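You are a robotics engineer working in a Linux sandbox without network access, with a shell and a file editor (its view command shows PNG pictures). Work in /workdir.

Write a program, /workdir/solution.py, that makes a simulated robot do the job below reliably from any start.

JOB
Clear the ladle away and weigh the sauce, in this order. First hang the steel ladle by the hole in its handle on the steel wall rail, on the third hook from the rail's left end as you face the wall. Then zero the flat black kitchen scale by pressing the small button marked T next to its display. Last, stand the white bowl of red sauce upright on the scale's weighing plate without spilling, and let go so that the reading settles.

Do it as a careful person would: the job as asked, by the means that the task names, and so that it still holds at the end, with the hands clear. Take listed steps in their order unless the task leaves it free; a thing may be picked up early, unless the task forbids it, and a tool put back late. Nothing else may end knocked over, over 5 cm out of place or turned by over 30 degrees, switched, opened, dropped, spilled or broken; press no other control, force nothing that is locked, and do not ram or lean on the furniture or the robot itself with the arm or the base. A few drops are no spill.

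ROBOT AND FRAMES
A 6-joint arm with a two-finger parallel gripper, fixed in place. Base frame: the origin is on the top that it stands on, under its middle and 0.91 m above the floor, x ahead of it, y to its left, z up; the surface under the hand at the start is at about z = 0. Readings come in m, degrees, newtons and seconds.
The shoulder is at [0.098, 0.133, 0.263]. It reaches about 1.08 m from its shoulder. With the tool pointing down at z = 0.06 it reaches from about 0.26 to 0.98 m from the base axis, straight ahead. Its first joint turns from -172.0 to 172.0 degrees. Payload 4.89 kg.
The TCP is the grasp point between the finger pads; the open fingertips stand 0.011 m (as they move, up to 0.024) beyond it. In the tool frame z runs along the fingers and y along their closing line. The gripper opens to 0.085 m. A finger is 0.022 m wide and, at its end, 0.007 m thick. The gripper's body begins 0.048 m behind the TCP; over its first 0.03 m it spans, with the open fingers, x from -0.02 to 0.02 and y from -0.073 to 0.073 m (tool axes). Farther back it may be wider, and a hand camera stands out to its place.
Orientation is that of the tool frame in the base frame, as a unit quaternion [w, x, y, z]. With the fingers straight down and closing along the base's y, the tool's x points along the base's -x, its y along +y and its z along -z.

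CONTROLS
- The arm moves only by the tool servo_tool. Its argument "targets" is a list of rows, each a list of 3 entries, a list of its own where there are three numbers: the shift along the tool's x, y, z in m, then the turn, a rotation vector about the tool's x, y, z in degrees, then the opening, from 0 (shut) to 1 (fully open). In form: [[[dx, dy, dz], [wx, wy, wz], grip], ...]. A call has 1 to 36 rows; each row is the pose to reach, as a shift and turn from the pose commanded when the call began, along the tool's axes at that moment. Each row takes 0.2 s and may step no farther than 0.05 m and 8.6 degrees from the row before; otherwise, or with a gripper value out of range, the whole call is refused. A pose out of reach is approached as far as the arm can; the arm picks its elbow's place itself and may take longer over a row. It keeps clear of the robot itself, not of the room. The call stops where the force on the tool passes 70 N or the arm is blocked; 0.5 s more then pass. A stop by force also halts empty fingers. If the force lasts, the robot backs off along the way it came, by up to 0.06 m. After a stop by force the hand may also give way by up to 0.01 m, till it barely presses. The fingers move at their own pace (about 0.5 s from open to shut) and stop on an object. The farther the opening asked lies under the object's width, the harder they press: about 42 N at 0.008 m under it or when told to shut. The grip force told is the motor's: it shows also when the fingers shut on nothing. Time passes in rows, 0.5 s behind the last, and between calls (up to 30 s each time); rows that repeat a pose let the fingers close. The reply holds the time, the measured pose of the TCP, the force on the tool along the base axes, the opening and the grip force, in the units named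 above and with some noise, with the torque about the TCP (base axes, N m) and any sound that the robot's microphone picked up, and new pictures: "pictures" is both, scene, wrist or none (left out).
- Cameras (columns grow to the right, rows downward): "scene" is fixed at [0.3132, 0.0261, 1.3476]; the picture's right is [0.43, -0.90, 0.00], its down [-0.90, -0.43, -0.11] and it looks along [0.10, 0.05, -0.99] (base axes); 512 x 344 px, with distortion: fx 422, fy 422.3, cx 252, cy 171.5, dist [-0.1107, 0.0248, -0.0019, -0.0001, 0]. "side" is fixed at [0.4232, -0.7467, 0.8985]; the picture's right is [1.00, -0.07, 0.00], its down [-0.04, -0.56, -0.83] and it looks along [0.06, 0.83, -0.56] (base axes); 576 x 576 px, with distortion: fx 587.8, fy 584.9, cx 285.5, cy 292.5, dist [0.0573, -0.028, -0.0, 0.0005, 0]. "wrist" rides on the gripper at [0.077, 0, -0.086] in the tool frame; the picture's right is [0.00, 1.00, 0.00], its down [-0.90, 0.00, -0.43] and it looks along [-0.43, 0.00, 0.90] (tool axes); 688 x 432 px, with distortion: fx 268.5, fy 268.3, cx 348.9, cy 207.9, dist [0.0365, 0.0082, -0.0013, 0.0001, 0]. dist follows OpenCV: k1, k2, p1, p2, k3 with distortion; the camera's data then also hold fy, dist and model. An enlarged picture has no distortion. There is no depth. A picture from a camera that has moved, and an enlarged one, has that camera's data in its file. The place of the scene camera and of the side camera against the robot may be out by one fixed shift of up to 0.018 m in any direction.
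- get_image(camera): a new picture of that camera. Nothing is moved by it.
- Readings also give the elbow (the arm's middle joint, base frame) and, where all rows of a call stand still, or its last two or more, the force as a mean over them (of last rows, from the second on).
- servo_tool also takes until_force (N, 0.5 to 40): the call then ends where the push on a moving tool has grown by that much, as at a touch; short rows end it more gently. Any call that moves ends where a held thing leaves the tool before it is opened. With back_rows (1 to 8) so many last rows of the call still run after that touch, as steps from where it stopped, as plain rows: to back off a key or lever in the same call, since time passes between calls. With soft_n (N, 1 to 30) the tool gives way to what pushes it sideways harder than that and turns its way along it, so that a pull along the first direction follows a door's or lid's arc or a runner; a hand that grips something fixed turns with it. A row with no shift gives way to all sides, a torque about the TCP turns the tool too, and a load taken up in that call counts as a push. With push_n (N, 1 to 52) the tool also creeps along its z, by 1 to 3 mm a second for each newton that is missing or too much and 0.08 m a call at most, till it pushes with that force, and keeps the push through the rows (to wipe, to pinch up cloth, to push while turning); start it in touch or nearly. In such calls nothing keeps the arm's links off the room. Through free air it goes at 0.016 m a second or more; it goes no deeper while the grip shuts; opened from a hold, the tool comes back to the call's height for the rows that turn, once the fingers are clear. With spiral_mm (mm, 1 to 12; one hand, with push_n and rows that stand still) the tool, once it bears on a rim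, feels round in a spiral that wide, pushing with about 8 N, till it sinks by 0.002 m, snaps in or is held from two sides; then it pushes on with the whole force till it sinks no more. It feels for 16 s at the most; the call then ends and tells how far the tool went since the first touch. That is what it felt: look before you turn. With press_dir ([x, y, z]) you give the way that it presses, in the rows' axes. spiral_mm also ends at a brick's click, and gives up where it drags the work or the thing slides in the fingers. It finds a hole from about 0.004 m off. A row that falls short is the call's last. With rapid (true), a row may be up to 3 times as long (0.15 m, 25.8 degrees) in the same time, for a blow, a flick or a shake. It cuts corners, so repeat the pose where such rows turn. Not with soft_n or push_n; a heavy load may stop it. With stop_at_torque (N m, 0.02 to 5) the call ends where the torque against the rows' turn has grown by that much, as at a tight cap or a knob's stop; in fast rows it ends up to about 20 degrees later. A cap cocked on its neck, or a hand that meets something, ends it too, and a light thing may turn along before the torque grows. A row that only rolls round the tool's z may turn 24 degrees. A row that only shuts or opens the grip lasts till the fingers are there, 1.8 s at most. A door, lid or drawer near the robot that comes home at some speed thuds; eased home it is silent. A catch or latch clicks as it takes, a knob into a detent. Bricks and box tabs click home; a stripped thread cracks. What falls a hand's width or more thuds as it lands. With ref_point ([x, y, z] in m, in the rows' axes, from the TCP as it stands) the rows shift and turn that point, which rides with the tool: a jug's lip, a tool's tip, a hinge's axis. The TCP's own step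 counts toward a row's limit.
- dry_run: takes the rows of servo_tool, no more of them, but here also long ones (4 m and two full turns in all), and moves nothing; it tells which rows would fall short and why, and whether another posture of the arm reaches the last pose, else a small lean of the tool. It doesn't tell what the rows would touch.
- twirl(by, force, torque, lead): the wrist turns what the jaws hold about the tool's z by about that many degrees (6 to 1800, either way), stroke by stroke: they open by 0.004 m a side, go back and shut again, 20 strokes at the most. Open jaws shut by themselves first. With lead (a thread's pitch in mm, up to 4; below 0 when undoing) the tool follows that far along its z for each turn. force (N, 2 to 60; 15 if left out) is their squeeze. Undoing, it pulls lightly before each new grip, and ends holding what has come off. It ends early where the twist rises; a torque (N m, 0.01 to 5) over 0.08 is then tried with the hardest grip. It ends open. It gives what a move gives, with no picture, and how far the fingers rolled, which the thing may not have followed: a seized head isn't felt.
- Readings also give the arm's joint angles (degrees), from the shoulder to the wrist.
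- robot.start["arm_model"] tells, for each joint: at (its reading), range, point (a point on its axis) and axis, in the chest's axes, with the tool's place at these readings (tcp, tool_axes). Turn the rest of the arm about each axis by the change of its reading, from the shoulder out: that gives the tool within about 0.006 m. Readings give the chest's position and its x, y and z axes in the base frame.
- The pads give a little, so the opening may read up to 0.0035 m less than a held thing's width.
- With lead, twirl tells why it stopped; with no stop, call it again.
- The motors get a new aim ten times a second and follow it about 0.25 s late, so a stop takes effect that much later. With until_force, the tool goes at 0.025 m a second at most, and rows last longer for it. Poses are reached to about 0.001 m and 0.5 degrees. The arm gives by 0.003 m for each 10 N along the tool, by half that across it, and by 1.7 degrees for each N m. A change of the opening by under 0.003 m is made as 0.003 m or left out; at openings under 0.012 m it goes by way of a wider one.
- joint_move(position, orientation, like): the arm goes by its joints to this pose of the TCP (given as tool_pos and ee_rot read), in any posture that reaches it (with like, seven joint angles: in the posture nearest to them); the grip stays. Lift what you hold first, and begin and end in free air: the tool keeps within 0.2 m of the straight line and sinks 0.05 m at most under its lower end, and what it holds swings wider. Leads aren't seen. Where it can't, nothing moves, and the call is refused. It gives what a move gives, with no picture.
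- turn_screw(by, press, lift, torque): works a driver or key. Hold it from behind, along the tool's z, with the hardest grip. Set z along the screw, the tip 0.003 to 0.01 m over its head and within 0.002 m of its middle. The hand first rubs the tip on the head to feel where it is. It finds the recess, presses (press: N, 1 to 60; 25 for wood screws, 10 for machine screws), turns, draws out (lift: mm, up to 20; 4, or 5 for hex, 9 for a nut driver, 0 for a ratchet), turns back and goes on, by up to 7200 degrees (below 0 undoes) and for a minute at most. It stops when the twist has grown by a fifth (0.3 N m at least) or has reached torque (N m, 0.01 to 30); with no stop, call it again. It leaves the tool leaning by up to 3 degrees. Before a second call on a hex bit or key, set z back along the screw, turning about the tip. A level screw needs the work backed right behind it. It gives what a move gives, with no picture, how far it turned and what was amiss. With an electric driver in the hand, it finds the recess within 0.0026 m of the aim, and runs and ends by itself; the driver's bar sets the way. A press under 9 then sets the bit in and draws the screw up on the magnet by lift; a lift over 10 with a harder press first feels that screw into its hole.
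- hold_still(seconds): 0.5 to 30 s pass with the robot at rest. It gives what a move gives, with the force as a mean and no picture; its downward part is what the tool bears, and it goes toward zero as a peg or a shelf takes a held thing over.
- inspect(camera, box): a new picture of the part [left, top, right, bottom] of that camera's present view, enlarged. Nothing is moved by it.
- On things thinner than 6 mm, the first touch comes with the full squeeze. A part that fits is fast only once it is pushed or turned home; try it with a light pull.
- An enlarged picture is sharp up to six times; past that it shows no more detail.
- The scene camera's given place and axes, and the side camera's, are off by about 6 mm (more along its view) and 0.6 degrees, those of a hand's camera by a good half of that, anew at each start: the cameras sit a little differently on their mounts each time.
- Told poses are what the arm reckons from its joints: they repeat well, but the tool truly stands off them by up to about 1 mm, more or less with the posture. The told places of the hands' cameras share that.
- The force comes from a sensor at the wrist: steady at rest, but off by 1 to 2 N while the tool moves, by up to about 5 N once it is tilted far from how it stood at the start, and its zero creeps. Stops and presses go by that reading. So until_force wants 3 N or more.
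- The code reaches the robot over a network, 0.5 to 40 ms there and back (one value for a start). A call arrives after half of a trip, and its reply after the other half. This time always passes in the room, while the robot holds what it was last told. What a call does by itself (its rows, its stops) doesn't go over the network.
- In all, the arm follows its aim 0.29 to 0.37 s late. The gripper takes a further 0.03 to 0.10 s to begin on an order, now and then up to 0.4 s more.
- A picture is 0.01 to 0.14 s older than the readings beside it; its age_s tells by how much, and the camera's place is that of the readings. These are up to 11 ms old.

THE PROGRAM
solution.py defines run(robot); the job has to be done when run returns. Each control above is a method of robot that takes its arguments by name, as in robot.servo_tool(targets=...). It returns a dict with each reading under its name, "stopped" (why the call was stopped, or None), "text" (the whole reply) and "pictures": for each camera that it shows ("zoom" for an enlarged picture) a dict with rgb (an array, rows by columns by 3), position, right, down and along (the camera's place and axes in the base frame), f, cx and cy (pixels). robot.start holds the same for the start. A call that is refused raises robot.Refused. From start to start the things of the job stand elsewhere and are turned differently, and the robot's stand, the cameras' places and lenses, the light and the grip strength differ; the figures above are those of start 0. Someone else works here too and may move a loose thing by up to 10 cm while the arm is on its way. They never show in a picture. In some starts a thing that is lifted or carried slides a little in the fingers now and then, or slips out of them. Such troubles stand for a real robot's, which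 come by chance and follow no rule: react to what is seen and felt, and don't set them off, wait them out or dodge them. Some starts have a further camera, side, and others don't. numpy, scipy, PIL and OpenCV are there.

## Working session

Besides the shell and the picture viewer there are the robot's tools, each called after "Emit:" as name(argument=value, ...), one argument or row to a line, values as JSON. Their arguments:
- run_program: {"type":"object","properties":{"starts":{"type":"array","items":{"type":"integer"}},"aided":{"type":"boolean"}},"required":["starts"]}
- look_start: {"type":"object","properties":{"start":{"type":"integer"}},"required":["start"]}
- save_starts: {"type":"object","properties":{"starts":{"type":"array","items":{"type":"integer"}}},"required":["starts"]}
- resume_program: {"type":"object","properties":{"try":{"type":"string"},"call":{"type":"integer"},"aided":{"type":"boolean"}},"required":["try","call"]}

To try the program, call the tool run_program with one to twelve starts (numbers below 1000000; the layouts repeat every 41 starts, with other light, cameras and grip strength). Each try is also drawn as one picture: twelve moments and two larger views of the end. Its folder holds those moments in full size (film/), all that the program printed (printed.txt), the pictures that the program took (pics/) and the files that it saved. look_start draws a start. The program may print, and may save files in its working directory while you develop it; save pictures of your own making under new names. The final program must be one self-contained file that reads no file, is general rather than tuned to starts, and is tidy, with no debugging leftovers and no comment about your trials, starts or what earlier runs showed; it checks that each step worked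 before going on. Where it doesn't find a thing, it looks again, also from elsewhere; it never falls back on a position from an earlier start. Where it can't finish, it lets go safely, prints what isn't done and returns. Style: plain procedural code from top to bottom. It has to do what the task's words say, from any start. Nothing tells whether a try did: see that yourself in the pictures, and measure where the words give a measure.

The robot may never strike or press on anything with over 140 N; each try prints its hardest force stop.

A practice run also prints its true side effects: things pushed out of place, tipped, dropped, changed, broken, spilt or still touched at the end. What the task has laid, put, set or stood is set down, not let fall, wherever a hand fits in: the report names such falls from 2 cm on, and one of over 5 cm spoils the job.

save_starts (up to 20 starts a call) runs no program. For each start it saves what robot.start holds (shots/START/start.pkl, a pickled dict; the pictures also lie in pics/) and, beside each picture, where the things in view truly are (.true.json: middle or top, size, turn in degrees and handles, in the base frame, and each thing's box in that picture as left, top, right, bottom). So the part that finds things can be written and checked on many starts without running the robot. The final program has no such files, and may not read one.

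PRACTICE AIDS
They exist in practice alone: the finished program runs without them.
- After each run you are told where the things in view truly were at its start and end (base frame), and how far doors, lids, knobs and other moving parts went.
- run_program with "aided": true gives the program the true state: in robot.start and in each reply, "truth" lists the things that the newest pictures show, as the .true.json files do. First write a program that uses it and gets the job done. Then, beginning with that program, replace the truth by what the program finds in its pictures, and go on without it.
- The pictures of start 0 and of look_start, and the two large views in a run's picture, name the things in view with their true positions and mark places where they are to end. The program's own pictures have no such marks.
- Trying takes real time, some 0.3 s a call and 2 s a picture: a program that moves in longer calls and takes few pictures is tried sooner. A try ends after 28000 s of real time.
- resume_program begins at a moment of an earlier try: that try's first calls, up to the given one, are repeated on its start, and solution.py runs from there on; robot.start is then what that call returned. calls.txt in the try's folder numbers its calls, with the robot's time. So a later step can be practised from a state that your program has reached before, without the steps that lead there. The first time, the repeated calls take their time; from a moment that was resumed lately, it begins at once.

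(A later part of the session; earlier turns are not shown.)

```bash
cd /workdir; wc -l src/*.py dev/sim.py; cat dev/sim.py
```

```text
   32 src/dbg.py
   15 src/e10.py
    9 src/e11.py
   34 src/e8.py
   10 src/e9.py
   58 src/p1.py
  291 src/p2.py
  284 src/p3.py
  181 src/p4.py
  547 src/p5.py
   74 dev/sim.py
 1535 total
"""kinematic stand-in with truth for vision: checks planning offline"""
import sys; sys.path.insert(0,'/workdir/dev')
from room import truths, load
import numpy as np, time, os
from types import SimpleNamespace as NS
from scipy.spatial.transform import Rotation
SRC=''.join(open(f'/workdir/src/p{k}.py').read() for k in range(1,6))
def trial(n,shake=0,verbose=False,seed=0):
    G={}; exec(compile(SRC,'all','exec'),G); S=G['S']; g=NS(**G); T=truths(n); rng=np.random.default_rng(n+100*seed)
    A=g.turn(g.Z,T['kitchen scale pan']['yaw']); rot=T['kitchen scale pan']['yaw']
    hook=np.array(T['third utensil rail hook']['top'])@A; L=T['sauce ladle']; yaw=L['yaw']-rot
    W=NS(ladle=np.append((np.array(L['centre'])@A-0.038*g.heading(yaw))[:2],[yaw,0]),bowl=np.array(T['small bowl']['centre'])@A*(1,1,0),scale=np.array(T['kitchen scale pan']['top'])@A*(1,1,0),held=None,hung=False,notes=[],sweep=0,low=1)
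    if shake:
        for _ in range(100):
            l=W.ladle+np.append(g.heading(rng.uniform(0,360))[:2]*rng.uniform(0.03,0.1),[rng.uniform(-30,30),0])
            pts=l[:2]+np.outer(np.linspace(-0.06,0.11,8),g.heading(l[2])[:2])
            if pts[:,1].max()<hook[1]+0.02 and (pts@A.T[:2,:2])[:,0].min()>0.19 and np.linalg.norm(pts-W.bowl[:2],axis=1).min()>0.1 and np.linalg.norm(pts-W.scale[:2],axis=1).min()>0.14: W.ladle=l; break
    class Fake:
        class Refused(Exception): pass
        def __init__(s): s.start=load(f'/workdir/shots/{n}/start.pkl'); s.r=dict(s.start,text='heard: click',stopped=None); s.calls=0
        def put(s,q):
            a=g.forward(q); x,y,z,w=Rotation.from_matrix(S.axes@a.R[0]).as_quat()
            W.sweep+=np.abs(np.delete(s.r['joint angles'],2)-q)[:5].max()
            s.r=dict(s.r,tool_pos=S.axes@a.p[0],ee_rot=[w,x,y,z],stopped=None); s.r['joint angles']=np.insert(q,2,0); s.calls+=1
            if verbose>1: print('   ',a.p[0].round(3),q.round())
            return s.r
        def joint_move(s,position,orientation,like): return s.put(np.delete(like,2))
        def servo_tool(s,targets,**k):
            p,R=g.pose(); d,w,grip=targets[-1]; p=p+R@d; R=R@Rotation.from_rotvec(w,degrees=True).as_matrix()
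            if np.abs(d).max()+np.abs(w).max()==0:
                s.r=dict(s.r,width=grip*0.085)
                if grip==0:
                    if not W.hung and g.flat_distance(p,W.ladle)<0.03: W.held='ladle'; s.r['width']=0.0165 if abs(W.ladle[3])<20 else 0.0036; W.notes.append('edge' if abs(W.ladle[3])<20 else 'face')
                    elif g.flat_distance(p,W.bowl)<0.085 and p[2]<0.09: W.held='bowl'; s.r['width']=0.011; W.foot=(W.bowl-p)@R
                elif W.held=='ladle':
                    o,a=p+R@S.hold[0],R@S.hold[1]; W.held=None
                    if p[2]>0.3: W.hung=True
                    else:
                        new=np.array([o[0],o[1],np.degrees(np.arctan2(a[1,0],a[0,0])),np.copysign(40,a[2,1])]); W.notes.append('moved %.2f/%.0f'%(g.flat_distance(new,W.ladle),(new[2]-W.ladle[2]+180)%360-180)); W.ladle=new
                elif W.held=='bowl': W.held=None; W.bowl=(p+R@W.foot)*(1,1,0)+0.018*g.Z
                return s.r
            q=np.delete(s.r['joint angles'],2).astype(float)
            for d,w,_ in targets[:-2] if k.get('until_force')==8 else targets:
                p0,R0=g.pose(); p=p0+R0@d; R=R0@Rotation.from_rotvec(w,degrees=True).as_matrix()
                for _ in range(6):
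                    a=g.forward(q+np.vstack([np.zeros(6),0.01*np.eye(6)]))
                    e=lambda k,p,R: np.append(p-a.p[k],0.2*Rotation.from_matrix(R@a.R[k].T).as_rotvec())
                    J=np.array([e(0,a.p[k],a.R[k]) for k in range(1,7)]).T/0.01
                    q=q+np.linalg.solve(J.T@J+1e-9*np.eye(6),J.T@e(0,p,R))
            return s.put(q)
        def hold_still(s,seconds): return s.r
    G['dlog']=(lambda *a: print(*a)) if verbose else (lambda *a: None)
    G['print']=lambda *a: W.notes.append(a[0][:4] if a[0].startswith('Done') else a[0])
    G.update(view_of=lambda *a: None,picture=lambda **k: None,counter_picture=lambda: None,wall_in=lambda v:(rot+90,hook[1]+0.061,20),camera_shift_in=lambda v:(np.ones(3)*1e-5,1),
      third_hook_in=lambda v:hook,bowl_in=lambda *a:(W.bowl,0.6),fit_bowl=lambda *a:(W.bowl,0.6),scale_in=lambda *a:(W.scale,0.6),fit_scale=lambda *a:(W.scale,0.6),ladle_in=lambda *a:(W.ladle,0.6),
      curl_in=lambda v,side:(np.array([0.054,0.014*side,-0.002,18.5,12.5]),0.6),hook_near=lambda v,h:(hook,0.3),hanging_match=lambda v,h:(0,0.6*W.hung),held_bowl=lambda v,f:f)
    tv=G['travel']
    def travel(p,R):
        ok=tv(p,R)
        if not ok: W.notes.append('notravel:'+sys._getframe(1).f_code.co_name)
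        return ok
    G['travel']=travel
    f=Fake(); t=time.time(); G['run'](f)
    return f'{n}: {" | ".join(W.notes)} calls {f.calls} sweep {W.sweep:.0f} {time.time()-t:.0f}s'
def job(a):
    try: return trial(*a)
    except Exception as e:
        import traceback; return f'{a[0]}: CRASH '+traceback.format_exc()[-400:]
if __name__=='__main__':
    np.set_printoptions(precision=3,suppress=True,linewidth=200)
    shake=int(sys.argv[1]); ns=[int(a) for a in sys.argv[2:]] or range(41)
    from multiprocessing import Pool
    with Pool(2) as P:
        for r in P.imap(job,[(n,shake,int(os.environ.get('V',0)),shake) for n in ns]): print(r,flush=True)
```

```bash
cd /workdir; cat src/p1.py src/p2.py
```

```text
"""Hang the ladle on the third hook, zero the scale, and stand the bowl of sauce on it.

Places are in metres along the room's axes: the base frame, turned so that x runs along
the wall to the right and y points into it. Angles are in degrees. Things are found by
fitting their outlines to the edges in the wrist camera's pictures.
"""
from types import SimpleNamespace

import cv2
import numpy as np
from scipy.spatial.transform import Rotation

X, Y, Z = np.eye(3)

# The arm and its hand.
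HUB = np.array([0.06, 0.0, 0.263])
UPPER_ARM, FOREARM, WRIST_OFFSET, WRIST_DROP, HAND_LENGTH = 0.425, 0.392, 0.134, 0.1, 0.242
JOINT_LOW = np.array([-170, -90, 8, -64, -165, -172])
JOINT_HIGH = np.array([170, 110, 157, 270, 165, 172])
CAMERA = np.array([0.077, 0.0, -0.086])
FULL_OPENING = 0.085
FINGERTIP = 0.0245
STRAIGHT_WRIST = 10
BEFORE_POLE, PAST_POLE = (158, -8, 18, 190, 90), (100, -2, 14, 190, 90)

# What is known at present: the robot's last reply, the room, and the things found in it.
S = SimpleNamespace()


class Trouble(Exception):
    """A step that could not be done."""


# ---------------------------------------------------------------- geometry

def unit(v):
    return v / (np.linalg.norm(v, axis=-1, keepdims=True) + 1e-12)


def turn(axis, degrees):
    """Rotation matrices about one axis, for one angle or an array of them."""
    return Rotation.from_rotvec(np.radians(degrees)[..., None] * axis).as_matrix()


def heading(degrees):
    angle = np.radians(degrees)[..., None]
    return np.cos(angle) * X + np.sin(angle) * Y


def frame(z, x_hint):
    """The tool's axes, with the fingers along z and the camera on the side of x_hint."""
    z = unit(z)
    x = unit(x_hint - z * (x_hint @ z))
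    return np.column_stack([x, np.cross(z, x), z])


def flat_distance(a, b):
    return np.linalg.norm(a[..., :2] - b[..., :2], axis=-1)


# ---------------------------------------------------------------- the arm's model

def forward(q):
    """Key points of the arm and the tool's pose, for rows of six joint angles."""
    q1, q2, q3, q4, q5, q6 = np.radians(np.atleast_2d(q)).T[:, :, None]
    out = (np.cos(q1) * X + np.sin(q1) * Y) @ S.axes
    side = np.cross(Z, out)
    hub = HUB @ S.axes + 0 * out
    elbow = hub + UPPER_ARM * (np.sin(q2) * out + np.cos(q2) * Z)
    wrist = elbow + FOREARM * (np.sin(q2 + q3) * out + np.cos(q2 + q3) * Z)
    link = np.cos(q2 + q3 - q4) * out - np.sin(q2 + q3 - q4) * Z
    centre = wrist + WRIST_OFFSET * side + WRIST_DROP * link
    z = np.cos(q5) * side - np.sin(q5) * np.cross(link, side)
    x = -np.cos(q6) * link - np.sin(q6) * np.cross(z, link)
    return SimpleNamespace(hub=hub, out=out, side=side, elbow=elbow, wrist=wrist, link=link, centre=centre,
                           p=centre + HAND_LENGTH * z, R=np.stack([x, np.cross(z, x), z], -1))


def inverse(p, R, wrist=1):
    """Joint angles for rows of tool poses, facing forward with the elbow up; NaN if there are none.

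    The wrist can be bent either way, as its sign says.
    """
    R = S.axes @ R.reshape(-1, 3, 3)
    x, z = R[..., 0], R[..., 2]
    v = np.atleast_2d(p) @ S.axes.T - HAND_LENGTH * z - HUB
    radius = np.hypot(v[:, 0], v[:, 1])
    q1 = np.arctan2(v[:, 1], v[:, 0]) - np.arcsin(WRIST_OFFSET / np.maximum(radius, WRIST_OFFSET))
    out = heading(np.degrees(q1))
    side = np.cross(Z, out)
    link = np.reshape(wrist, (-1, 1)) * unit(np.cross(z, side))
    w = v - WRIST_DROP * link
    reach, height = np.sum(w * out, 1), w[:, 2]
    bend = (reach ** 2 + height ** 2 - UPPER_ARM ** 2 - FOREARM ** 2) / (2 * UPPER_ARM * FOREARM)
    q3 = np.arccos(np.clip(bend, -1, 1))
    q2 = np.arctan2(reach, height) - np.arctan2(FOREARM * np.sin(q3), UPPER_ARM + FOREARM * np.cos(q3))
    q4 = q2 + q3 - np.arctan2(-link[:, 2], np.sum(link * out, 1))
    q5 = wrist * np.arccos(np.clip(np.sum(z * side, 1), -1, 1))
    q6 = np.arctan2(np.sum(x * np.cross(link, z), 1), -np.sum(x * link, 1))
    q = np.degrees(np.column_stack([q1, q2, q3, q4, q5, q6]))
    q[:, 3] = (q[:, 3] + 77) % 360 - 77
    singular = (radius < WRIST_OFFSET + 0.02) | (np.abs(q[:, 4]) < STRAIGHT_WRIST)
    q[singular | np.any((q < JOINT_LOW) | (q > JOINT_HIGH), 1)] = np.nan
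    return q


def spheres(q, opening, load):
    """The arm as spheres: centres, radii and the part that each belongs to."""
    a = forward(q)
    w = opening / 2
    links = [('shoulder', a.hub, a.hub + 0.15 * a.side, 0.062, 4),
             ('upper arm', 0.8 * a.hub + 0.2 * a.elbow + 0.138 * a.side, a.elbow + 0.138 * a.side, 0.048, 9),
             ('elbow', a.elbow + 0.01 * a.side, a.elbow + 0.16 * a.side, 0.066, 4),
             ('forearm', a.elbow, a.wrist, 0.044, 11),
             ('wrist', a.wrist - 0.015 * a.side, a.wrist + WRIST_OFFSET * a.side, 0.048, 5),
             ('wrist', a.centre - 0.125 * a.link, a.centre + 0.01 * a.link, 0.048, 5)]
    balls = [(part, c, r) for part, start, end, r, n in links for c in np.linspace(start, end, n)]
    hand = [('wrist', (0, 0, -0.27), 0.05), ('hand', (0.081, 0, -0.097), 0.022),
            ('hand', (0.05, 0, -0.115), 0.015), ('hand', (-0.043, 0, -0.11), 0.028)]
    hand += [('hand', (0, 0, z), 0.043) for z in np.linspace(-0.24, -0.09, 6)]
    for s in (-1, 1):
        hand += [('finger', (0, s * (w + 0.004), 0.012), 0.013), ('finger', (0, s * (w + 0.008), -0.012), 0.014),
                 ('hand', (0, s * (0.8 * w + 0.022), -0.038), 0.018), ('hand', (0, s * (0.4 * w + 0.036), -0.066), 0.022)]
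    hand += [('load', c, r) for c, r in load]
    balls += [(part, a.p + a.R @ np.array(c), r) for part, c, r in hand]
    parts, centres, radii = zip(*balls)
    return np.stack(centres, 1), np.array(radii), np.array(parts)


def keep_out():
    """Upright boxes with rounded corners (low corner, high corner, rounding) that the arm avoids.

    The furniture is placed by the wall and the rail. Until the rail is found, it is taken
    to begin as near to the robot as it can.
    """
    left, x = (0.41, 0.35) if S.hook is None else (S.hook[0],) * 2
    y, far = S.wall, 3.0
    boxes = {'counter': ((-far, -far, -far), (far, far, 0), 0),
             'wall': ((-far, y, -far), (far, far, far), 0),
             'cupboard': ((x + 0.05, y - 0.335, 0.6), (far, far, far), 0),
             'knobs': ((x + 0.38, y - 0.375, 0.68), (far, far, 0.76), 0),
             'rail': ((x - 0.26, y - 0.078, 0.51), (far, far, 0.585), 0),
             'shelf': ((-far, y - 0.22, 0.78), (left - 0.3, far, 0.84), 0),
             'jars': ((-far, y - 0.23, 0.8), (left - 0.56, far, 0.98), 0),
             'bracket': ((-far, y - 0.07, 0.66), (left - 0.38, far, 0.8), 0),
             'bottles': ((-far, y - 0.14, 0), (left - 0.2, far, 0.27), 0),
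             'blender': ((x + 0.4, y - 0.142, 0), (x + 0.46, y - 0.142, 0.39), 0.09),
             'mixer': ((x + 0.61, y - 0.48, 0), (far, far, 0.36), 0)}
    boxes.update(S.loose)
    return boxes


def box_distance(points, low, high, rounding):
    d = np.maximum(np.array(low) - points, points - np.array(high))
    flat = np.hypot(*np.maximum(d[..., :2], 0).T).T + np.minimum(d[..., :2].max(-1), 0) - rounding
    return np.hypot(np.maximum(flat, 0), np.maximum(d[..., 2], 0)) + np.minimum(np.maximum(flat, d[..., 2]), 0)


def stand_distance(points):
    """Distance to the robot's plate, column and camera pole."""
    points = points @ S.axes.T
    return np.min([box_distance(points, (-0.125, -0.215, 0), (0.152, 0.13, 0.1), 0),
                   box_distance(points, (HUB[0], 0, 0), (HUB[0], 0, 0.33), 0.072),
                   box_distance(points, (-0.087, -0.16, 0), (-0.087, -0.16, 0.92), 0.055),
                   box_distance(points, (-0.087, -0.23, 0.81), (-0.06, -0.16, 0.93), 0.05)], 0)


def clearance(q, touch=(), opening=None, load=None):
    """The arm's least distance to the room and to itself; fingers and load may meet the things in touch."""
    q = np.atleast_2d(q)
    opening = S.reply['width'] if opening is None else opening
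    centres, radii, parts = spheres(np.nan_to_num(q), opening, S.load if load is None else load)
    outer = np.isin(parts, ('wrist', 'hand', 'finger', 'load'))
    gaps = [np.where(parts != 'shoulder', stand_distance(centres) - radii + 0.03 * ~outer, 1)]
    for name, box in keep_out().items():
        exempt = np.isin(parts, ('finger', 'load', 'hand' if name in ('ladle', 'bowl') else '')) & (name in touch)
        exempt |= (parts != 'load') & (name == 'over the bowl')
        exempt |= np.isin(parts, ('shoulder', 'upper arm')) & (name == 'bottles')
        gaps.append(np.where(exempt, 1, box_distance(centres, *box) - radii))
    for these, those in ((outer, np.isin(parts, ('shoulder', 'upper arm'))),
                         (np.isin(parts, ('hand', 'finger', 'load')), np.isin(parts, ('elbow', 'forearm')))):
        between = np.linalg.norm(centres[:, these, None] - centres[:, None, those], axis=-1)
        gaps.append((between - radii[those]).min(2) - radii[these] + 0.01)
    return np.where(np.isnan(q[:, 0]), -1.0, np.hstack(gaps).min(1))


def choose(points, turns, shifts, costs, enough, touch=(), opening=None, load=None, wrists=(1,)):
    """Ways to hold the tool at rows of poses, the best first, each with its clearance and joint angles.

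    The arm also needs room with the tool moved by each of the shifts. More than `enough` counts for nothing.
    """
    ways = []
    for k, wrist in enumerate(wrists):
        room = np.min([clearance(inverse(points + shift, turns, wrist), touch, opening, load) for shift in shifts], 0)
        merit = np.minimum(room, enough) - costs - 0.003 * k
        ways += [SimpleNamespace(row=row, p=points[row], R=turns[row], wrist=wrist, room=room[row], merit=merit[row])
                 for row in np.argsort(-merit)[:6]]
    return sorted(ways, key=lambda way: -way.merit)


def line(p0, R0, p1, R1, step):
    """The tool's poses along a straight move, after the first one."""
    spin = Rotation.from_matrix(R0.T @ R1).as_rotvec()
    n = int(max(np.linalg.norm(p1 - p0) / step, np.linalg.norm(spin) / min(0.12, 5 * step))) + 1
    share = np.arange(1, n + 1)[:, None] / n
    return p0 + share * (p1 - p0), R0 @ Rotation.from_rotvec(share * spin).as_matrix()


def plan(start, goal, margin):
    """Joint waypoints from start to goal that keep this far from the room, or None."""
    at_ends = np.minimum(clearance([start, goal]), margin) - 0.003

    def free(a, b):
        q = np.linspace(a, b, int(np.abs(b - a).max() / 2.5) + 2)
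        ramps = at_ends + 0.001 * np.abs(q[:, None] - np.array([start, goal]))[..., :5].max(2)
        arm = forward(q)
        stuck = (q[:, 0] > PAST_POLE[0] + 10) & (np.sum((arm.centre - arm.hub) * arm.out, 1) > -0.07)
        return not stuck.any() and np.all(clearance(q) >= np.minimum(ramps.min(1), margin))

    def branch(tree, i):
        return [] if i is None else branch(tree, tree[i][1]) + [tree[i][0]]

    def nearest(tree, q):
        return int(np.argmin([np.sum((node - q) ** 2) for node, _ in tree]))

    path = [start, goal] if free(start, goal) else None
    trees = [[(start, None)], [(goal, None)]]
    for k in range(0 if path else 1500):
        grown, other = trees[k % 2], trees[1 - k % 2]
        aim = start + S.random.random() * (goal - start) + S.random.normal(size=6) * min(15 + k / 8, 70)
        i = nearest(grown, aim)
        step = np.clip(aim, JOINT_LOW, JOINT_HIGH) - grown[i][0]
        new = grown[i][0] + step * min(1, 25 / (np.abs(step).max() + 1e-9))
        if abs(new[4]) > STRAIGHT_WRIST and free(grown[i][0], new):
            grown.append((new, i))
            j = nearest(other, new)
            if free(new, other[j][0]):
                path = branch(grown, len(grown) - 1) + branch(other, j)[::-1]
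                path = path[::-1] if k % 2 else path
                break
    if path is None:
        return None
    short, i = [start], 0
    while i < len(path) - 1:
        i = next(j for j in range(len(path) - 1, i, -1) if j == i + 1 or free(path[i], path[j]))
        short.append(path[i])
    return short


# ---------------------------------------------------------------- moving

def pose():
    w, x, y, z = S.reply['ee_rot']
    return np.array(S.reply['tool_pos']) @ S.axes, S.axes.T @ Rotation.from_quat([x, y, z, w]).as_matrix()


def joints():
    return np.delete(np.array(S.reply['joint angles'], float), 2)


def follow(points, turns, feel=None):
    """Lead the tool through these poses, ending early at a touch of `feel` newtons. True if it got there."""
    for k in range(0, len(points), 35):
        p, R = pose()
        shifts = (points[k:k + 35] - p) @ R
        spins = Rotation.from_matrix(R.T @ turns[k:k + 35]).as_rotvec(degrees=True)
        rows = [[shift.tolist(), spin.tolist(), S.grip] for shift, spin in zip(shifts, spins)]
        options = {'targets': rows, 'until_force': feel} if feel else {'targets': rows + rows[-1:]}
        S.reply = S.robot.servo_tool(**options)
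        if S.reply['stopped'] or np.linalg.norm(pose()[0] - points[k:k + 35][-1]) > 0.006:
            return False
    return True


def straight(p, R=None, step=0.03, feel=None):
    p0, R0 = pose()
    return follow(*line(p0, R0, p, R0 if R is None else R, step), feel)


def back_off(distance):
    p, R = pose()
    return straight(p - distance * R[:, 2], step=0.015)


def set_grip(opening):
    """Set the fingers to an opening in metres, and give the opening that they come to."""
    S.grip = opening / FULL_OPENING
    S.reply = S.robot.servo_tool(targets=[[[0, 0, 0], [0, 0, 0], S.grip]] * 3)
    return S.reply['width']


def rest(seconds=0.5):
    """Stand still, and give the upward force on the tool."""
    S.reply = S.robot.hold_still(seconds=seconds)
    return S.reply['force'][2]


def glide(goal):
    """Follow a line of joint angles with the tool, which is gentler than a move by the joints."""
    arm = forward(np.linspace(joints(), goal, 400))
    turned = Rotation.from_matrix(arm.R[:-1].transpose(0, 2, 1) @ arm.R[1:]).magnitude()
    way = np.cumsum(np.maximum(np.linalg.norm(np.diff(arm.p, axis=0), axis=1) / 0.03, turned / 0.1))
    rows = np.minimum(np.searchsorted(way, np.linspace(0, way[-1], int(way[-1]) + 2)[1:]) + 1, 399)
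    return follow(arm.p[rows], arm.R[rows])


def swing(goal):
    """Move by the joints to these angles, or glide there if that is refused."""
    arm = forward(goal)
    x, y, z, w = Rotation.from_matrix(S.axes @ arm.R[0]).as_quat().tolist()
    try:
        S.reply = S.robot.joint_move(position=(S.axes @ arm.p[0]).tolist(), orientation=[w, x, y, z],
                                     like=np.insert(goal, 2, 0).tolist())
    except S.robot.Refused:
        return glide(goal)
    return not S.reply['stopped']


def route_to(goal):
    """Joint waypoints to these angles, with less and less margin until there is a way; None if there is none."""
    for margin in (0.025, 0.015, 0.008, 0.008):
        path = plan(joints(), goal, margin)
        if path is not None:
            return path
    return None


def travel(p, R, wrist=1):
    """Go to a pose through free air. True if the tool got there."""
    goal = inverse(p, R, wrist)[0]
    path = None if np.isnan(goal[0]) else route_to(goal)
    if path is None:
        return False
    for a, b in zip(path, path[1:]):
        gentle = S.load and a[4] * b[4] > 0
        legs = np.linspace(a, b, 2 if gentle else int((np.abs(b - a) / [35, 35, 35, 60, 60, 120]).max()) + 2)[1:]
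        if not all(glide(q) if gentle else swing(q) for q in legs if abs(q[4]) >= STRAIGHT_WRIST):
            return False
    return np.linalg.norm(pose()[0] - p) < 0.01


def face_forward():
    """An arm that leans over backwards can turn round only when upright, between its column and the camera pole."""
    for _ in range(3):
        if joints()[0] > PAST_POLE[0] + 10:
            path = route_to(np.append(BEFORE_POLE, joints()[5])) or []
            if path and all(glide(q) for q in path[1:]):
                glide(np.append((150, *PAST_POLE[1:]), joints()[5]))
                glide(np.append(PAST_POLE, joints()[5]))
```

```bash
cd /workdir; cat src/p5.py
```

```text
# ---------------------------------------------------------------- looking around

# Camera places over the counter and the spots that they face, from the foot of the third hook.
OVERVIEWS = [((0.1, -0.55, 0.5), (0.1, -0.27)), ((0.04, -0.27, 0.36), (0.02, -0.17)), ((0.3, -0.5, 0.42), (0.33, -0.33)),
             ((0.22, -0.3, 0.42), (0.2, -0.12)), ((0.02, -0.45, 0.4), (-0.05, -0.4)), ((0.0, -0.33, 0.45), (-0.15, -0.15))]


def find_wall():
    """Turn the room's axes to the wall."""
    view = view_of(S.robot.start['pictures']['wrist'])
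    for spin in (-90, -90, 90, 90, 0):
        direction, S.wall, clearness = wall_in(view)
        if clearness > 15.5:
            S.axes = turn(Z, direction - 90)
            return
        p, R = pose()
        straight(p, R @ turn(Z, spin * np.sign(joints()[5] or 1) / 2))
        view = picture()
    raise Trouble('the wall behind the counter was not found')


def find_hook():
    """Face the rail, learn how the camera sits on the hand, and count the hooks."""
    face_forward()
    set_grip(FULL_OPENING)
    for x, back in ((0.34, 0.27), (0.28, 0.27), (0.42, 0.3), (0.34, 0.33), (0.22, 0.3)):
        if not travel(np.array([x, S.wall - back, 0.485]), frame(Y + 0.08 * Z, Z)):
            continue
        if not S.camera_shift.any():
            shift, match = camera_shift_in(picture(hide_hand=False))
            S.camera_shift = shift * (match > 0.4)
        S.hook = third_hook_in(picture())
        if S.hook is not None:
            S.wall = S.hook[1] + 0.061
            return
    raise Trouble('the third hook was not found')


def counter_corners():
    return (0.08, S.wall - COUNTER_DEPTH), (S.hook[0] + 0.65, S.wall)


def note_bowl(view):
    """Keep the bowl's place if the picture shows it."""
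    foot, match = bowl_in(view, *counter_corners())
    if match > 0.4:
        S.bowl = foot
        S.loose['bowl'] = foot, foot + RIM_HEIGHT * Z, RIM_RADIUS
        S.loose['over the bowl'] = foot, foot + Z, RIM_RADIUS
    return match > 0.4


def note_scale(place, match):
    """Keep the scale's place if it fits well."""
    if match > 0.42:
        S.scale = place
        body = rectangle(*SCALE_BODY, 2)[0] @ turn(Z, place[2]).T + np.append(place[:2], SCALE_TOP)
        S.loose['scale'] = body.min(0) - Z, body.max(0), 0.005
    return match > 0.42


def overview(number):
    """A picture of the counter from one of the places above it, or from the next one that can be reached."""
    set_grip(FULL_OPENING)
    for k in range(number, number + len(OVERVIEWS)):
        camera, spot = [S.hook * (1, 1, 0) + np.append(point, 0)[:3] for point in OVERVIEWS[k % len(OVERVIEWS)]]
        R = frame(spot - camera, Y) @ turn(Y, 13.0)
        p = camera - R @ CAMERA
        if clearance(inverse(p, R))[0] > 0.01 and travel(p, R):
            view = counter_picture()
            note_scale(*scale_in(view, *counter_corners()))
            note_bowl(view)
            return view
    raise Trouble('the arm cannot get over the counter')


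def survey():
    """Find the scale and the bowl, and give a first place for the ladle if it shows."""
    best = None, 0.4
    for number in range(2 * len(OVERVIEWS)):
        best = max(best, ladle_in(overview(number), *counter_corners()), key=lambda fit: fit[1])
        if S.scale is not None and S.bowl is not None:
            return best[0]
    raise Trouble('the scale or the bowl was not found')


def look_at(spot, side, distance=0.16):
    """A close picture of a spot, with the camera towards the heading `side` of the hand if there is room."""
    set_grip(FULL_OPENING)
    choices = [(spin, tilt, towards) for spin in range(-180, 180, 30) for tilt, towards in
               [(0, 0)] + [(tilt, towards) for tilt in (15, 30) for towards in range(0, 360, 60)]]
    turns = np.array([turn(heading(towards), tilt) @ frame(-Z, heading(side + spin)) for spin, tilt, towards in choices])
    points = spot - turns @ (-0.02, 0, distance) + S.random.normal(0, 0.008, 3)
    for way in choose(points, turns, [0], np.abs(choices) @ (0.00005, 0.0002, 0), 0.025):
        if way.room > 0.005 and travel(way.p, way.R):
            return counter_picture()
    raise Trouble('the camera cannot get near enough')


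# ---------------------------------------------------------------- handling the ladle

LADLE_OPENING = 0.04
# The ladle as spheres in its own axes.
LADLE_BALLS = [((-0.05, 0, -0.002), 0.015), ((-0.02, 0, 0.004), 0.01), ((0.02, 0, -0.004), 0.01),
               ((0.05, 0, -0.01), 0.01), ((0.08, 0, -0.013), 0.01), ((0.118, 0, 0.013), 0.031)]
# Places for the curl, from the hook: before its tip, over its bend, and just past resting on it.
BEFORE_HOOK, OVER_HOOK, ON_HOOK = np.array([(0, -0.045, 0.027), (0, 0, 0.027), (0, 0, 0.003)])


def find_ladle(expected):
    """The ladle's place on the counter, once a close look has confirmed it."""
    for number in range(2 * len(OVERVIEWS)):
        for _ in range(0 if expected is None else 3):
            p, R = lying(expected)
            view = look_at(p[0] + 0.06 * R[0, :, 0], expected[2] + 180, 0.17)
            note_bowl(view)
            place, match = ladle_in(view, p[0] - 0.25, p[0] + 0.25, expected)
            dlog('ladle', place, match)
            if match < 0.35:
                break
            if flat_distance(place, expected) < 0.03 and abs((place[2] - expected[2] + 180) % 360 - 180) < 20:
                return place
            expected = place
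        place, match = ladle_in(overview(number), *counter_corners())
        dlog('ladle far', place, match)
        expected = place if match > 0.35 else None
    raise Trouble('the ladle was not found')


def on_its_side(roll):
    return 25 < abs(roll) < 135


def lowest_fingertip(R, opening):
    """How far the fingers reach below the tool's point, for rows of its axes."""
    return np.abs(R[..., 2, :]) @ (0.011, opening / 2 + 0.007, FINGERTIP - 0.0135 * (opening / FULL_OPENING) ** 2)


def handle_grips(places, slants):
    """Tool poses that take the handle, for rows of the ladle's places and of the hand's slants.

    A slant is the hand's tilt towards the curl, its lean across the handle, and its spin,
    which is 0 with the camera on the curl's side and else 180.
    """
    p, _ = lying(places)
    tilt, lean, spin = np.atleast_2d(slants).T
    R = turn(Z, np.atleast_2d(places)[:, 2]) @ turn(X, lean) @ turn(Y, -tilt) @ turn(Z, spin) @ frame(-Z, -X)
    height = np.maximum(lowest_fingertip(R, 0.003), lowest_fingertip(R, LADLE_OPENING)) + 0.0025
    return p + R[..., 2] * ((height - p[:, 2]) / R[:, 2, 2])[:, None], R


def ladle_ways(points, turns, costs):
    """The ways to take or leave the ladle with the tool at rows of poses."""
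    shifts = [-back * turns[..., 2] for back in (0, 0.03, 0.07)]
    return choose(points, turns, shifts, costs, 0.016, ('counter',), LADLE_OPENING, [], (1, -1))


def best_grip(place, tilts, leans, spins):
    """The best way to take the handle with one of these slants, of which the first is the most wanted."""
    slants = np.array([(tilt, lean, spin) for tilt in tilts for lean in leans for spin in spins])
    return ladle_ways(*handle_grips(place, slants), np.abs(slants - slants[0]) @ (0.0001, 0.0005, 0.000005))[0]


def note_hold(p, R):
    """Keep the ladle's origin and axes in the tool's axes."""
    S.hold = p, R
    S.load = [(p + R @ centre, radius) for centre, radius in LADLE_BALLS]


def holding():
    """Whether there is still something between the fingers."""
    rest()
    if S.reply['width'] < 0.0015:
        S.load = []
    return bool(S.load)


def release(opening, back):
    set_grip(opening)
    S.load = []
    back_off(back)


def take_ladle(place, way):
    """Grip the handle in this way. True if the fingers have it, by its edges or by its faces."""
    p, R = way.p, way.R
    set_grip(LADLE_OPENING)
    if not travel(p - 0.06 * R[:, 2], R, way.wrist):
        return False
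    straight(p, R, 0.01, feel=4)
    if np.linalg.norm(pose()[0] - p) < 0.004:
        width = set_grip(0)
        faces = 0.0015 < width < 0.008
        if faces or 0.011 < width < 0.021:
            roll = np.copysign(90, place[3]) if faces else 180 * round(place[3] / 180)
            origin, axes = lying(np.append(place[:3], roll))
            note_hold((origin[0] - p) @ R, R.T @ axes[0])
            return True
    release(LADLE_OPENING, 0.07)
    return False


def free_spots(near):
    """Rows of x, y and heading for the ladle, the nearest first, that are in the open and easy to grip."""
    grid = np.mgrid[-0.1:0.26:0.04, -0.42:-0.1:0.04, 0:360:30].reshape(3, -1).T + (S.hook[0], S.hook[1], 0)
    spots = np.vstack([near[:3], grid])
    p, R = lying(np.insert(spots, 3, 0, 1))
    balls = p[:, None] + np.array([centre for centre, _ in LADLE_BALLS]) @ R.transpose(0, 2, 1)
    gaps = [box_distance(balls * (1, 1, 0), *box) for name, box in keep_out().items() if name != 'counter']
    gaps += [stand_distance(balls), balls[..., 1] - (S.wall - COUNTER_DEPTH) - 0.02]
    spots = spots[np.min(gaps, (0, 2)) > 0.065]
    p, R = handle_grips(np.insert(spots, 3, 45, 1), (20, 0, 0))
    spots = spots[np.minimum(*[clearance(inverse(p + up * Z, R), ('counter',), LADLE_OPENING, []) for up in (0, 0.07)]) > 0.015]
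    return spots[np.argsort(flat_distance(spots, near) + 0.001 * np.abs((spots[:, 2] - near[2] + 180) % 360 - 180))]


def lay_ladle_down(near, rolls):
    """Lay the held ladle on a free spot with one of these rolls. Gives the place where it should come to lie."""
    places = np.array([np.append(spot, roll) for spot in free_spots(near)[:60] for roll in rolls]).reshape(-1, 4)
    origins, axes = lying(places)
    turns = axes @ S.hold[1].T
    points = origins - turns @ S.hold[0] - 0.002 * Z
    points[:, 2] = np.maximum(points[:, 2], lowest_fingertip(turns, LADLE_OPENING) + 0.001)
    for way in ladle_ways(points, turns, 0.0001 * np.arange(len(points))):
        p, R = pose()
        if way.room < 0.003:
            continue
        if np.linalg.norm(p - way.p) < 0.04 and np.trace(R.T @ way.R) > 2.2 and way.wrist * joints()[4] > 0:
            arrived = straight(way.p + 0.005 * Z, way.R, 0.01)
        else:
            arrived = straight(p + max(0.08 - p[2], 0) * Z, step=0.015) and travel(way.p + 0.05 * Z, way.R, way.wrist)
        if not holding():
            return None
        if arrived:
            straight(way.p, way.R, 0.01, feel=4)
            release(LADLE_OPENING, 0.07)
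            return np.append(places[way.row, :3], np.copysign(55, places[way.row, 3]))
    raise Trouble('there is no room to lay the ladle down')


def see_curl(view, side):
    """The grip as the picture shows it, or None."""
    grip, match = curl_in(view, side)
    dlog('curl', grip, match, pose()[0] + pose()[1] @ grip[:3] - S.hook)
    if match < 0.36:
        return None
    p, R = held(grip, side)
    note_hold(p[0], R[0])
    return grip


def hanging_way(side, wrists):
    """The best way to hold the ladle about upright with its curl at the hook."""
    leans = np.array([0, -4, 4, -8, 8, -12, 12])
    turns = turn(X, leans) @ np.column_stack([-Z, -side * Y, -side * X]) @ S.hold[1].T
    points = S.hook - turns @ (S.hold[0] + S.hold[1] @ CURL)
    shifts = BEFORE_HOOK - 0.03 * Y, BEFORE_HOOK, OVER_HOOK, ON_HOOK
    way = choose(points, turns, shifts, 0.0004 * np.abs(leans), 0.012, ('rail',), LADLE_OPENING, wrists=wrists)[0]
    dlog('hang room', way.room, way.wrist, leans[way.row])
    return way


def curl_from_hook():
    p, R = pose()
    return p + R @ (S.hold[0] + S.hold[1] @ CURL) - S.hook


def bring_to_hook(side):
    """Carry the curl over the hook's tip and lower it onto the bend. True once it rests there."""
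    way = hanging_way(side, (1, -1))
    if way.room < 0 or not travel(way.p + BEFORE_HOOK - 0.03 * Y, way.R, way.wrist):
        return False
    aim = BEFORE_HOOK
    for _ in range(12):
        if aim is BEFORE_HOOK:
            way = hanging_way(side, (way.wrist,))
            if way.room < -0.003:
                break
            straight(way.p + aim, way.R, 0.01, feel=6)
        else:
            straight(pose()[0] + aim - curl_from_hook(), step=0.005, feel=6)
        if not holding():
            return False
        view = picture()
        hook, match = hook_near(view, S.hook)
        dlog('hook', hook - S.hook, match)
        if aim is BEFORE_HOOK and match > 0.15 and np.linalg.norm(hook - S.hook) < 0.008:
            S.hook = hook
        seen = see_curl(view, side) is not None
        off = curl_from_hook()
        over_bend = np.abs(off[:2]).max() < 0.0045 and off[2] > -0.006
        if aim is ON_HOOK and over_bend and (off[2] < 0.008 or not seen):
            return True
        if not seen:
            aim = BEFORE_HOOK
        elif aim is BEFORE_HOOK:
            aim = OVER_HOOK if np.linalg.norm(off - BEFORE_HOOK) < 0.008 else BEFORE_HOOK
        else:
            aim = ON_HOOK if over_bend else OVER_HOOK if aim is ON_HOOK or off[1] > -0.008 else BEFORE_HOOK
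    straight(pose()[0] + max(OVER_HOOK[2] - curl_from_hook()[2], 0) * Z, step=0.005, feel=4)
    straight(pose()[0] - 0.08 * Y, step=0.01, feel=4)
    return False


def ladle_hangs():
    """Look at the hook from a little way off."""
    set_grip(FULL_OPENING)
    for offset in ((0, -0.2, -0.08), (-0.04, -0.17, -0.1), (0.04, -0.22, -0.1)):
        way = choose(S.hook + [offset], frame(Y, Z)[None], [0], 0, 0.02, wrists=np.sign(joints()[4]) * np.array([1, -1]))[0]
        if way.room > 0 and travel(way.p, way.R, way.wrist):
            rest(1.5)
            _, match = hanging_match(picture(), S.hook)
            dlog('hangs', _, match)
            if match > 0.33:
                return True
    return False


def hang_ladle(expected):
    """Turn the ladle onto its side, since only a grip on the handle's faces can hang it, and hang it."""
    for _ in range(14):
        place = find_ladle(expected)
        expected = place
        way = best_grip(place, (20, 12, 28, 5), (0,), (0,))
        ready = on_its_side(place[3]) and way.room > 0.004
        if not ready:
            way = best_grip(place, (0, 10, -10, 20, -20, 30, -30), (0, 7, -7, 13, -13, 18, -18), (0, 180))
        dlog('grip room', ready, way.room, way.wrist, way.row)
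        if way.room < -0.006:
            raise Trouble('there is no room to grip the ladle')
        if not take_ladle(place, way):
            continue
        side = 1 if place[3] > 0 else -1
        if S.reply['width'] > 0.008:
            expected = lay_ladle_down(place, (30, -30) if abs(place[3]) < 90 else (140, -140))
            continue
        if ready and straight(pose()[0] + 0.05 * Z, step=0.01) and see_curl(picture(), side) is not None:
            if straight(pose()[0] + 0.05 * Z, step=0.015) and bring_to_hook(side):
                release(0.034, 0.07)
                S.loose['ladle'] = S.hook - (0.05, 0.035, 0.21), S.hook + (0.05, 0.035, 0), 0
                if ladle_hangs():
                    return
                del S.loose['ladle']
        expected = lay_ladle_down(place, (80 * side,)) if holding() else None
    raise Trouble('the ladle could not be hung')


# ---------------------------------------------------------------- the scale and the bowl

BOWL_OPENING = 0.034
CARRY_HEIGHT = 0.035
RIM_GRIP = np.array([RIM_RADIUS - 0.003, 0, RIM_HEIGHT - 0.002])


def find_scale():
    """Confirm the scale's place from close by."""
    for number in range(len(OVERVIEWS)):
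        view = look_at(np.append(S.scale[:2], SCALE_TOP) - 0.04 * heading(S.scale[2] + 90), S.scale[2] + 90, 0.19)
        note_bowl(view)
        if note_scale(*fit_scale(view, S.scale)):
            return
        overview(number)
    raise Trouble('the scale was not found')


def zero_scale():
    """Press the T button with the shut fingers until it clicks."""
    for _ in range(4):
        find_scale()
        p = np.append(S.scale[:2], SCALE_TOP) + turn(Z, S.scale[2]) @ BUTTON + FINGERTIP * Z
        turns = np.array([frame(-Z, heading(S.scale[2] + spin)) for spin in (90, 0, 180, 270)])
        R = choose(np.tile(p, (4, 1)), turns, [0, 0.05 * Z], 0.001 * np.arange(4), 0.015, ('scale', 'counter'), 0.0)[0].R
        set_grip(0)
        if not travel(p + 0.05 * Z, R):
            continue
        place, match = fit_scale(counter_picture(), S.scale)
        dlog('scale again', place - S.scale, match)
        if match < 0.3 or flat_distance(place, S.scale) > 0.004:
            continue
        straight(p + 0.015 * Z, R, 0.015, feel=5)
        straight(p - 0.008 * Z, R, 0.003, feel=8)
        clicked = 'click' in S.reply['text'] and abs(pose()[0][2] - p[2]) < 0.006
        dlog('press', pose()[0] - p, clicked)
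        back_off(0.06)
        if clicked:
            return
    raise Trouble('the T button did not click')


def find_bowl():
    """Confirm the bowl's place from close by."""
    for number in range(2 * len(OVERVIEWS)):
        before = S.bowl
        view = look_at(S.bowl + RIM_HEIGHT * Z, 90)
        if not note_bowl(view):
            overview(number)
        elif flat_distance(S.bowl, before) < 0.04:
            return view
    raise Trouble('the bowl was not found')


def bowl_routes(shapes, side, count):
    """Tool poses that carry the bowl by its rim to the weighing plate, for rows of route shapes.

    A shape is the heading of the grip from the bowl's middle, its change by the end, its swing
    halfway, and the detour towards the counter's front. The camera is on `side` of the grip.
    """
    start, change, sway, detour = np.atleast_2d(shapes).T[..., None]
    share = np.linspace(0, 1, count)
    bulge = 4 * share * (1 - share)
    feet = np.column_stack([np.linspace(S.bowl[:2], S.scale[:2], count), np.full(count, CARRY_HEIGHT)])
    feet = feet - (detour * bulge)[..., None] * Y
    feet[..., 1] = np.maximum(feet[..., 1], min(S.bowl[1], S.scale[1], S.wall - COUNTER_DEPTH + 0.05))
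    spins = turn(Z, np.ravel(start + change * share + sway * bulge)).reshape(-1, count, 3, 3)
    return feet + spins @ RIM_GRIP, spins @ frame(-Z - 0.306 * X, side * Y)


def best_bowl_route():
    """The poses of the route that keeps the arm clearest of the room with the least turning."""
    def merit(shapes, side):
        p, R = bowl_routes(shapes, side, 11)
        ends, turns = p[:, ::10] + np.outer([S.bowl[2] - CARRY_HEIGHT, SCALE_TOP - CARRY_HEIGHT], Z), R[:, ::10]
        q = inverse(np.hstack([p, ends, ends - 0.08 * turns[..., 2]]).reshape(-1, 3), np.hstack([R, turns, turns]))
        room = clearance(q, ('counter', 'scale', 'bowl'), BOWL_OPENING).reshape(len(p), -1).min(1)
        q = np.nan_to_num(q).reshape(len(p), -1, 6)
        room[np.abs(np.diff(q[:, :11], axis=1)).max((1, 2)) > 40] = -1
        return np.minimum(room, 0.03) - np.abs(shapes) @ (0, 2e-5, 4e-5, 0.04) - 1e-5 * np.abs(q[:, 0] - joints()).max(1)

    fits = []
    for side, detour in ((1, 0), (-1, 0), (1, 0.12), (-1, 0.12)):
        shapes = np.mgrid[0:360:15, -40:41:40, 0:1, 0:1].reshape(4, -1).T + (S.random.uniform(0, 15), 0, 0, detour)
        guess = shapes[merit(shapes, side).argmax()]
        fits.append((*climb(lambda rows: merit(rows, side), guess, (15, 25, 15, 0.03), 5, 60), side))
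    shape, best, side = max(fits, key=lambda fit: fit[1])
    dlog('route', shape, best, side)
    if best < -0.003:
        raise Trouble('there is no room to carry the bowl to the scale')
    way = flat_distance(S.bowl, S.scale) + 2 * abs(shape[3]) + 0.003 * (abs(shape[1]) + 4 * abs(shape[2]))
    return [poses[0] for poses in bowl_routes(shape, side, int(way / 0.015) + 3)]


def held_bowl(view, foot):
    """The place of the held bowl's foot in the tool's axes, as the picture shows it, or else as it was."""
    p, R = pose()
    place, _ = climb(lambda feet: bowl_match(view, feet, 3), p + R @ foot, [0.005] * 3, 4)
    place, match = climb(lambda feet: bowl_match(view, feet, 1.5), place, [0.002] * 3, 4)
    dlog('held bowl', (place - p) @ R - foot, match)
    return (place - p) @ R if match > 0.25 else foot


def take_bowl(p, R):
    """Pinch the rim with the tool at this pose, if the bowl is still in its place. True if the fingers have it."""
    set_grip(BOWL_OPENING)
    if not travel(p - 0.07 * R[:, 2], R):
        return False
    foot, match = fit_bowl(counter_picture(), S.bowl, S.bowl[2])
    dlog('bowl again', foot - S.bowl, match)
    if match < 0.33 or flat_distance(foot, S.bowl) > 0.006:
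        return False
    straight(p, R, 0.01, feel=5)
    if np.linalg.norm(pose()[0] - p) < 0.004 and 0.004 < set_grip(0) < 0.02:
        S.load = [((S.bowl + 0.04 * Z - p) @ R, RIM_RADIUS)]
        return True
    release(BOWL_OPENING, 0.09)
    return False


def set_bowl_down():
    """Lower the bowl until it stands, and let go."""
    p, _ = pose()
    straight(p * (1, 1, 0) + (RIM_HEIGHT - 0.008) * Z, step=0.004, feel=4)
    set_grip(S.reply['width'] + 0.003)
    release(BOWL_OPENING, 0.09)


def carry_bowl():
    """Take the bowl by its rim and stand it on the weighing plate."""
    points, turns = best_bowl_route()
    p, R = points[0] + (S.bowl[2] - CARRY_HEIGHT) * Z, turns[0]
    if not take_bowl(p, R):
        return
    foot = (S.bowl - p) @ R
    if straight(points[0], R, 0.005) and holding():
        foot = held_bowl(counter_picture(), foot)
        follow(points, turns)
    for _ in range(4):
        if not holding():
            release(BOWL_OPENING, 0.06)
            return
        view = counter_picture()
        foot = held_bowl(view, foot)
        dlog('scale under bowl', fit_scale(view, S.scale), S.scale)
        p, R = pose()
        goal = np.append(S.scale[:2], CARRY_HEIGHT) - R @ foot
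        if flat_distance(goal, p) < 0.006:
            break
        straight(goal, step=0.01)
    p, R = pose()
    S.bowl = (p + R @ foot) * (1, 1, 0)
    set_bowl_down()
    S.loose['bowl'] = S.bowl, S.bowl + (SCALE_TOP + RIM_HEIGHT) * Z, RIM_RADIUS


def weigh_bowl():
    for _ in range(8):
        view = find_bowl()
        note_scale(*fit_scale(view, S.scale))
        dlog('bowl', S.bowl, S.scale)
        if flat_distance(S.bowl, S.scale) < 0.02:
            return
        carry_bowl()
    raise Trouble('the bowl could not be stood on the scale')


# ---------------------------------------------------------------- the job

def let_go_safely():
    """Set down whatever is held, and lift the hand clear."""
    if S.load and holding():
        p, R = pose()
        straight(np.append(p[:2], lowest_fingertip(R, LADLE_OPENING) + 0.002), step=0.01, feel=4)
        release(LADLE_OPENING, 0.06)
    p, R = pose()
    if p[2] < 0.15:
        straight(p + 0.08 * Z, feel=5)


def run(robot):
    S.robot, S.reply, S.random = robot, robot.start, np.random.default_rng(0)
    S.axes, S.camera_shift, S.grip = np.eye(3), np.zeros(3), 1.0
    S.hook = S.bowl = S.scale = S.wood = None
    S.load, S.loose = [], {}
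    undone = ['hanging the ladle', 'zeroing the scale', 'weighing the bowl']
    try:
        find_wall()
        find_hook()
        hang_ladle(survey())
        undone.pop(0)
        zero_scale()
        undone.pop(0)
        weigh_bowl()
        print('Done: the ladle hangs on the third hook, the scale was zeroed, and the bowl stands on it.')
    except (Trouble, robot.Refused) as trouble:
        print(f'Not done: {", ".join(undone)} ({trouble}).')
        let_go_safely()
```

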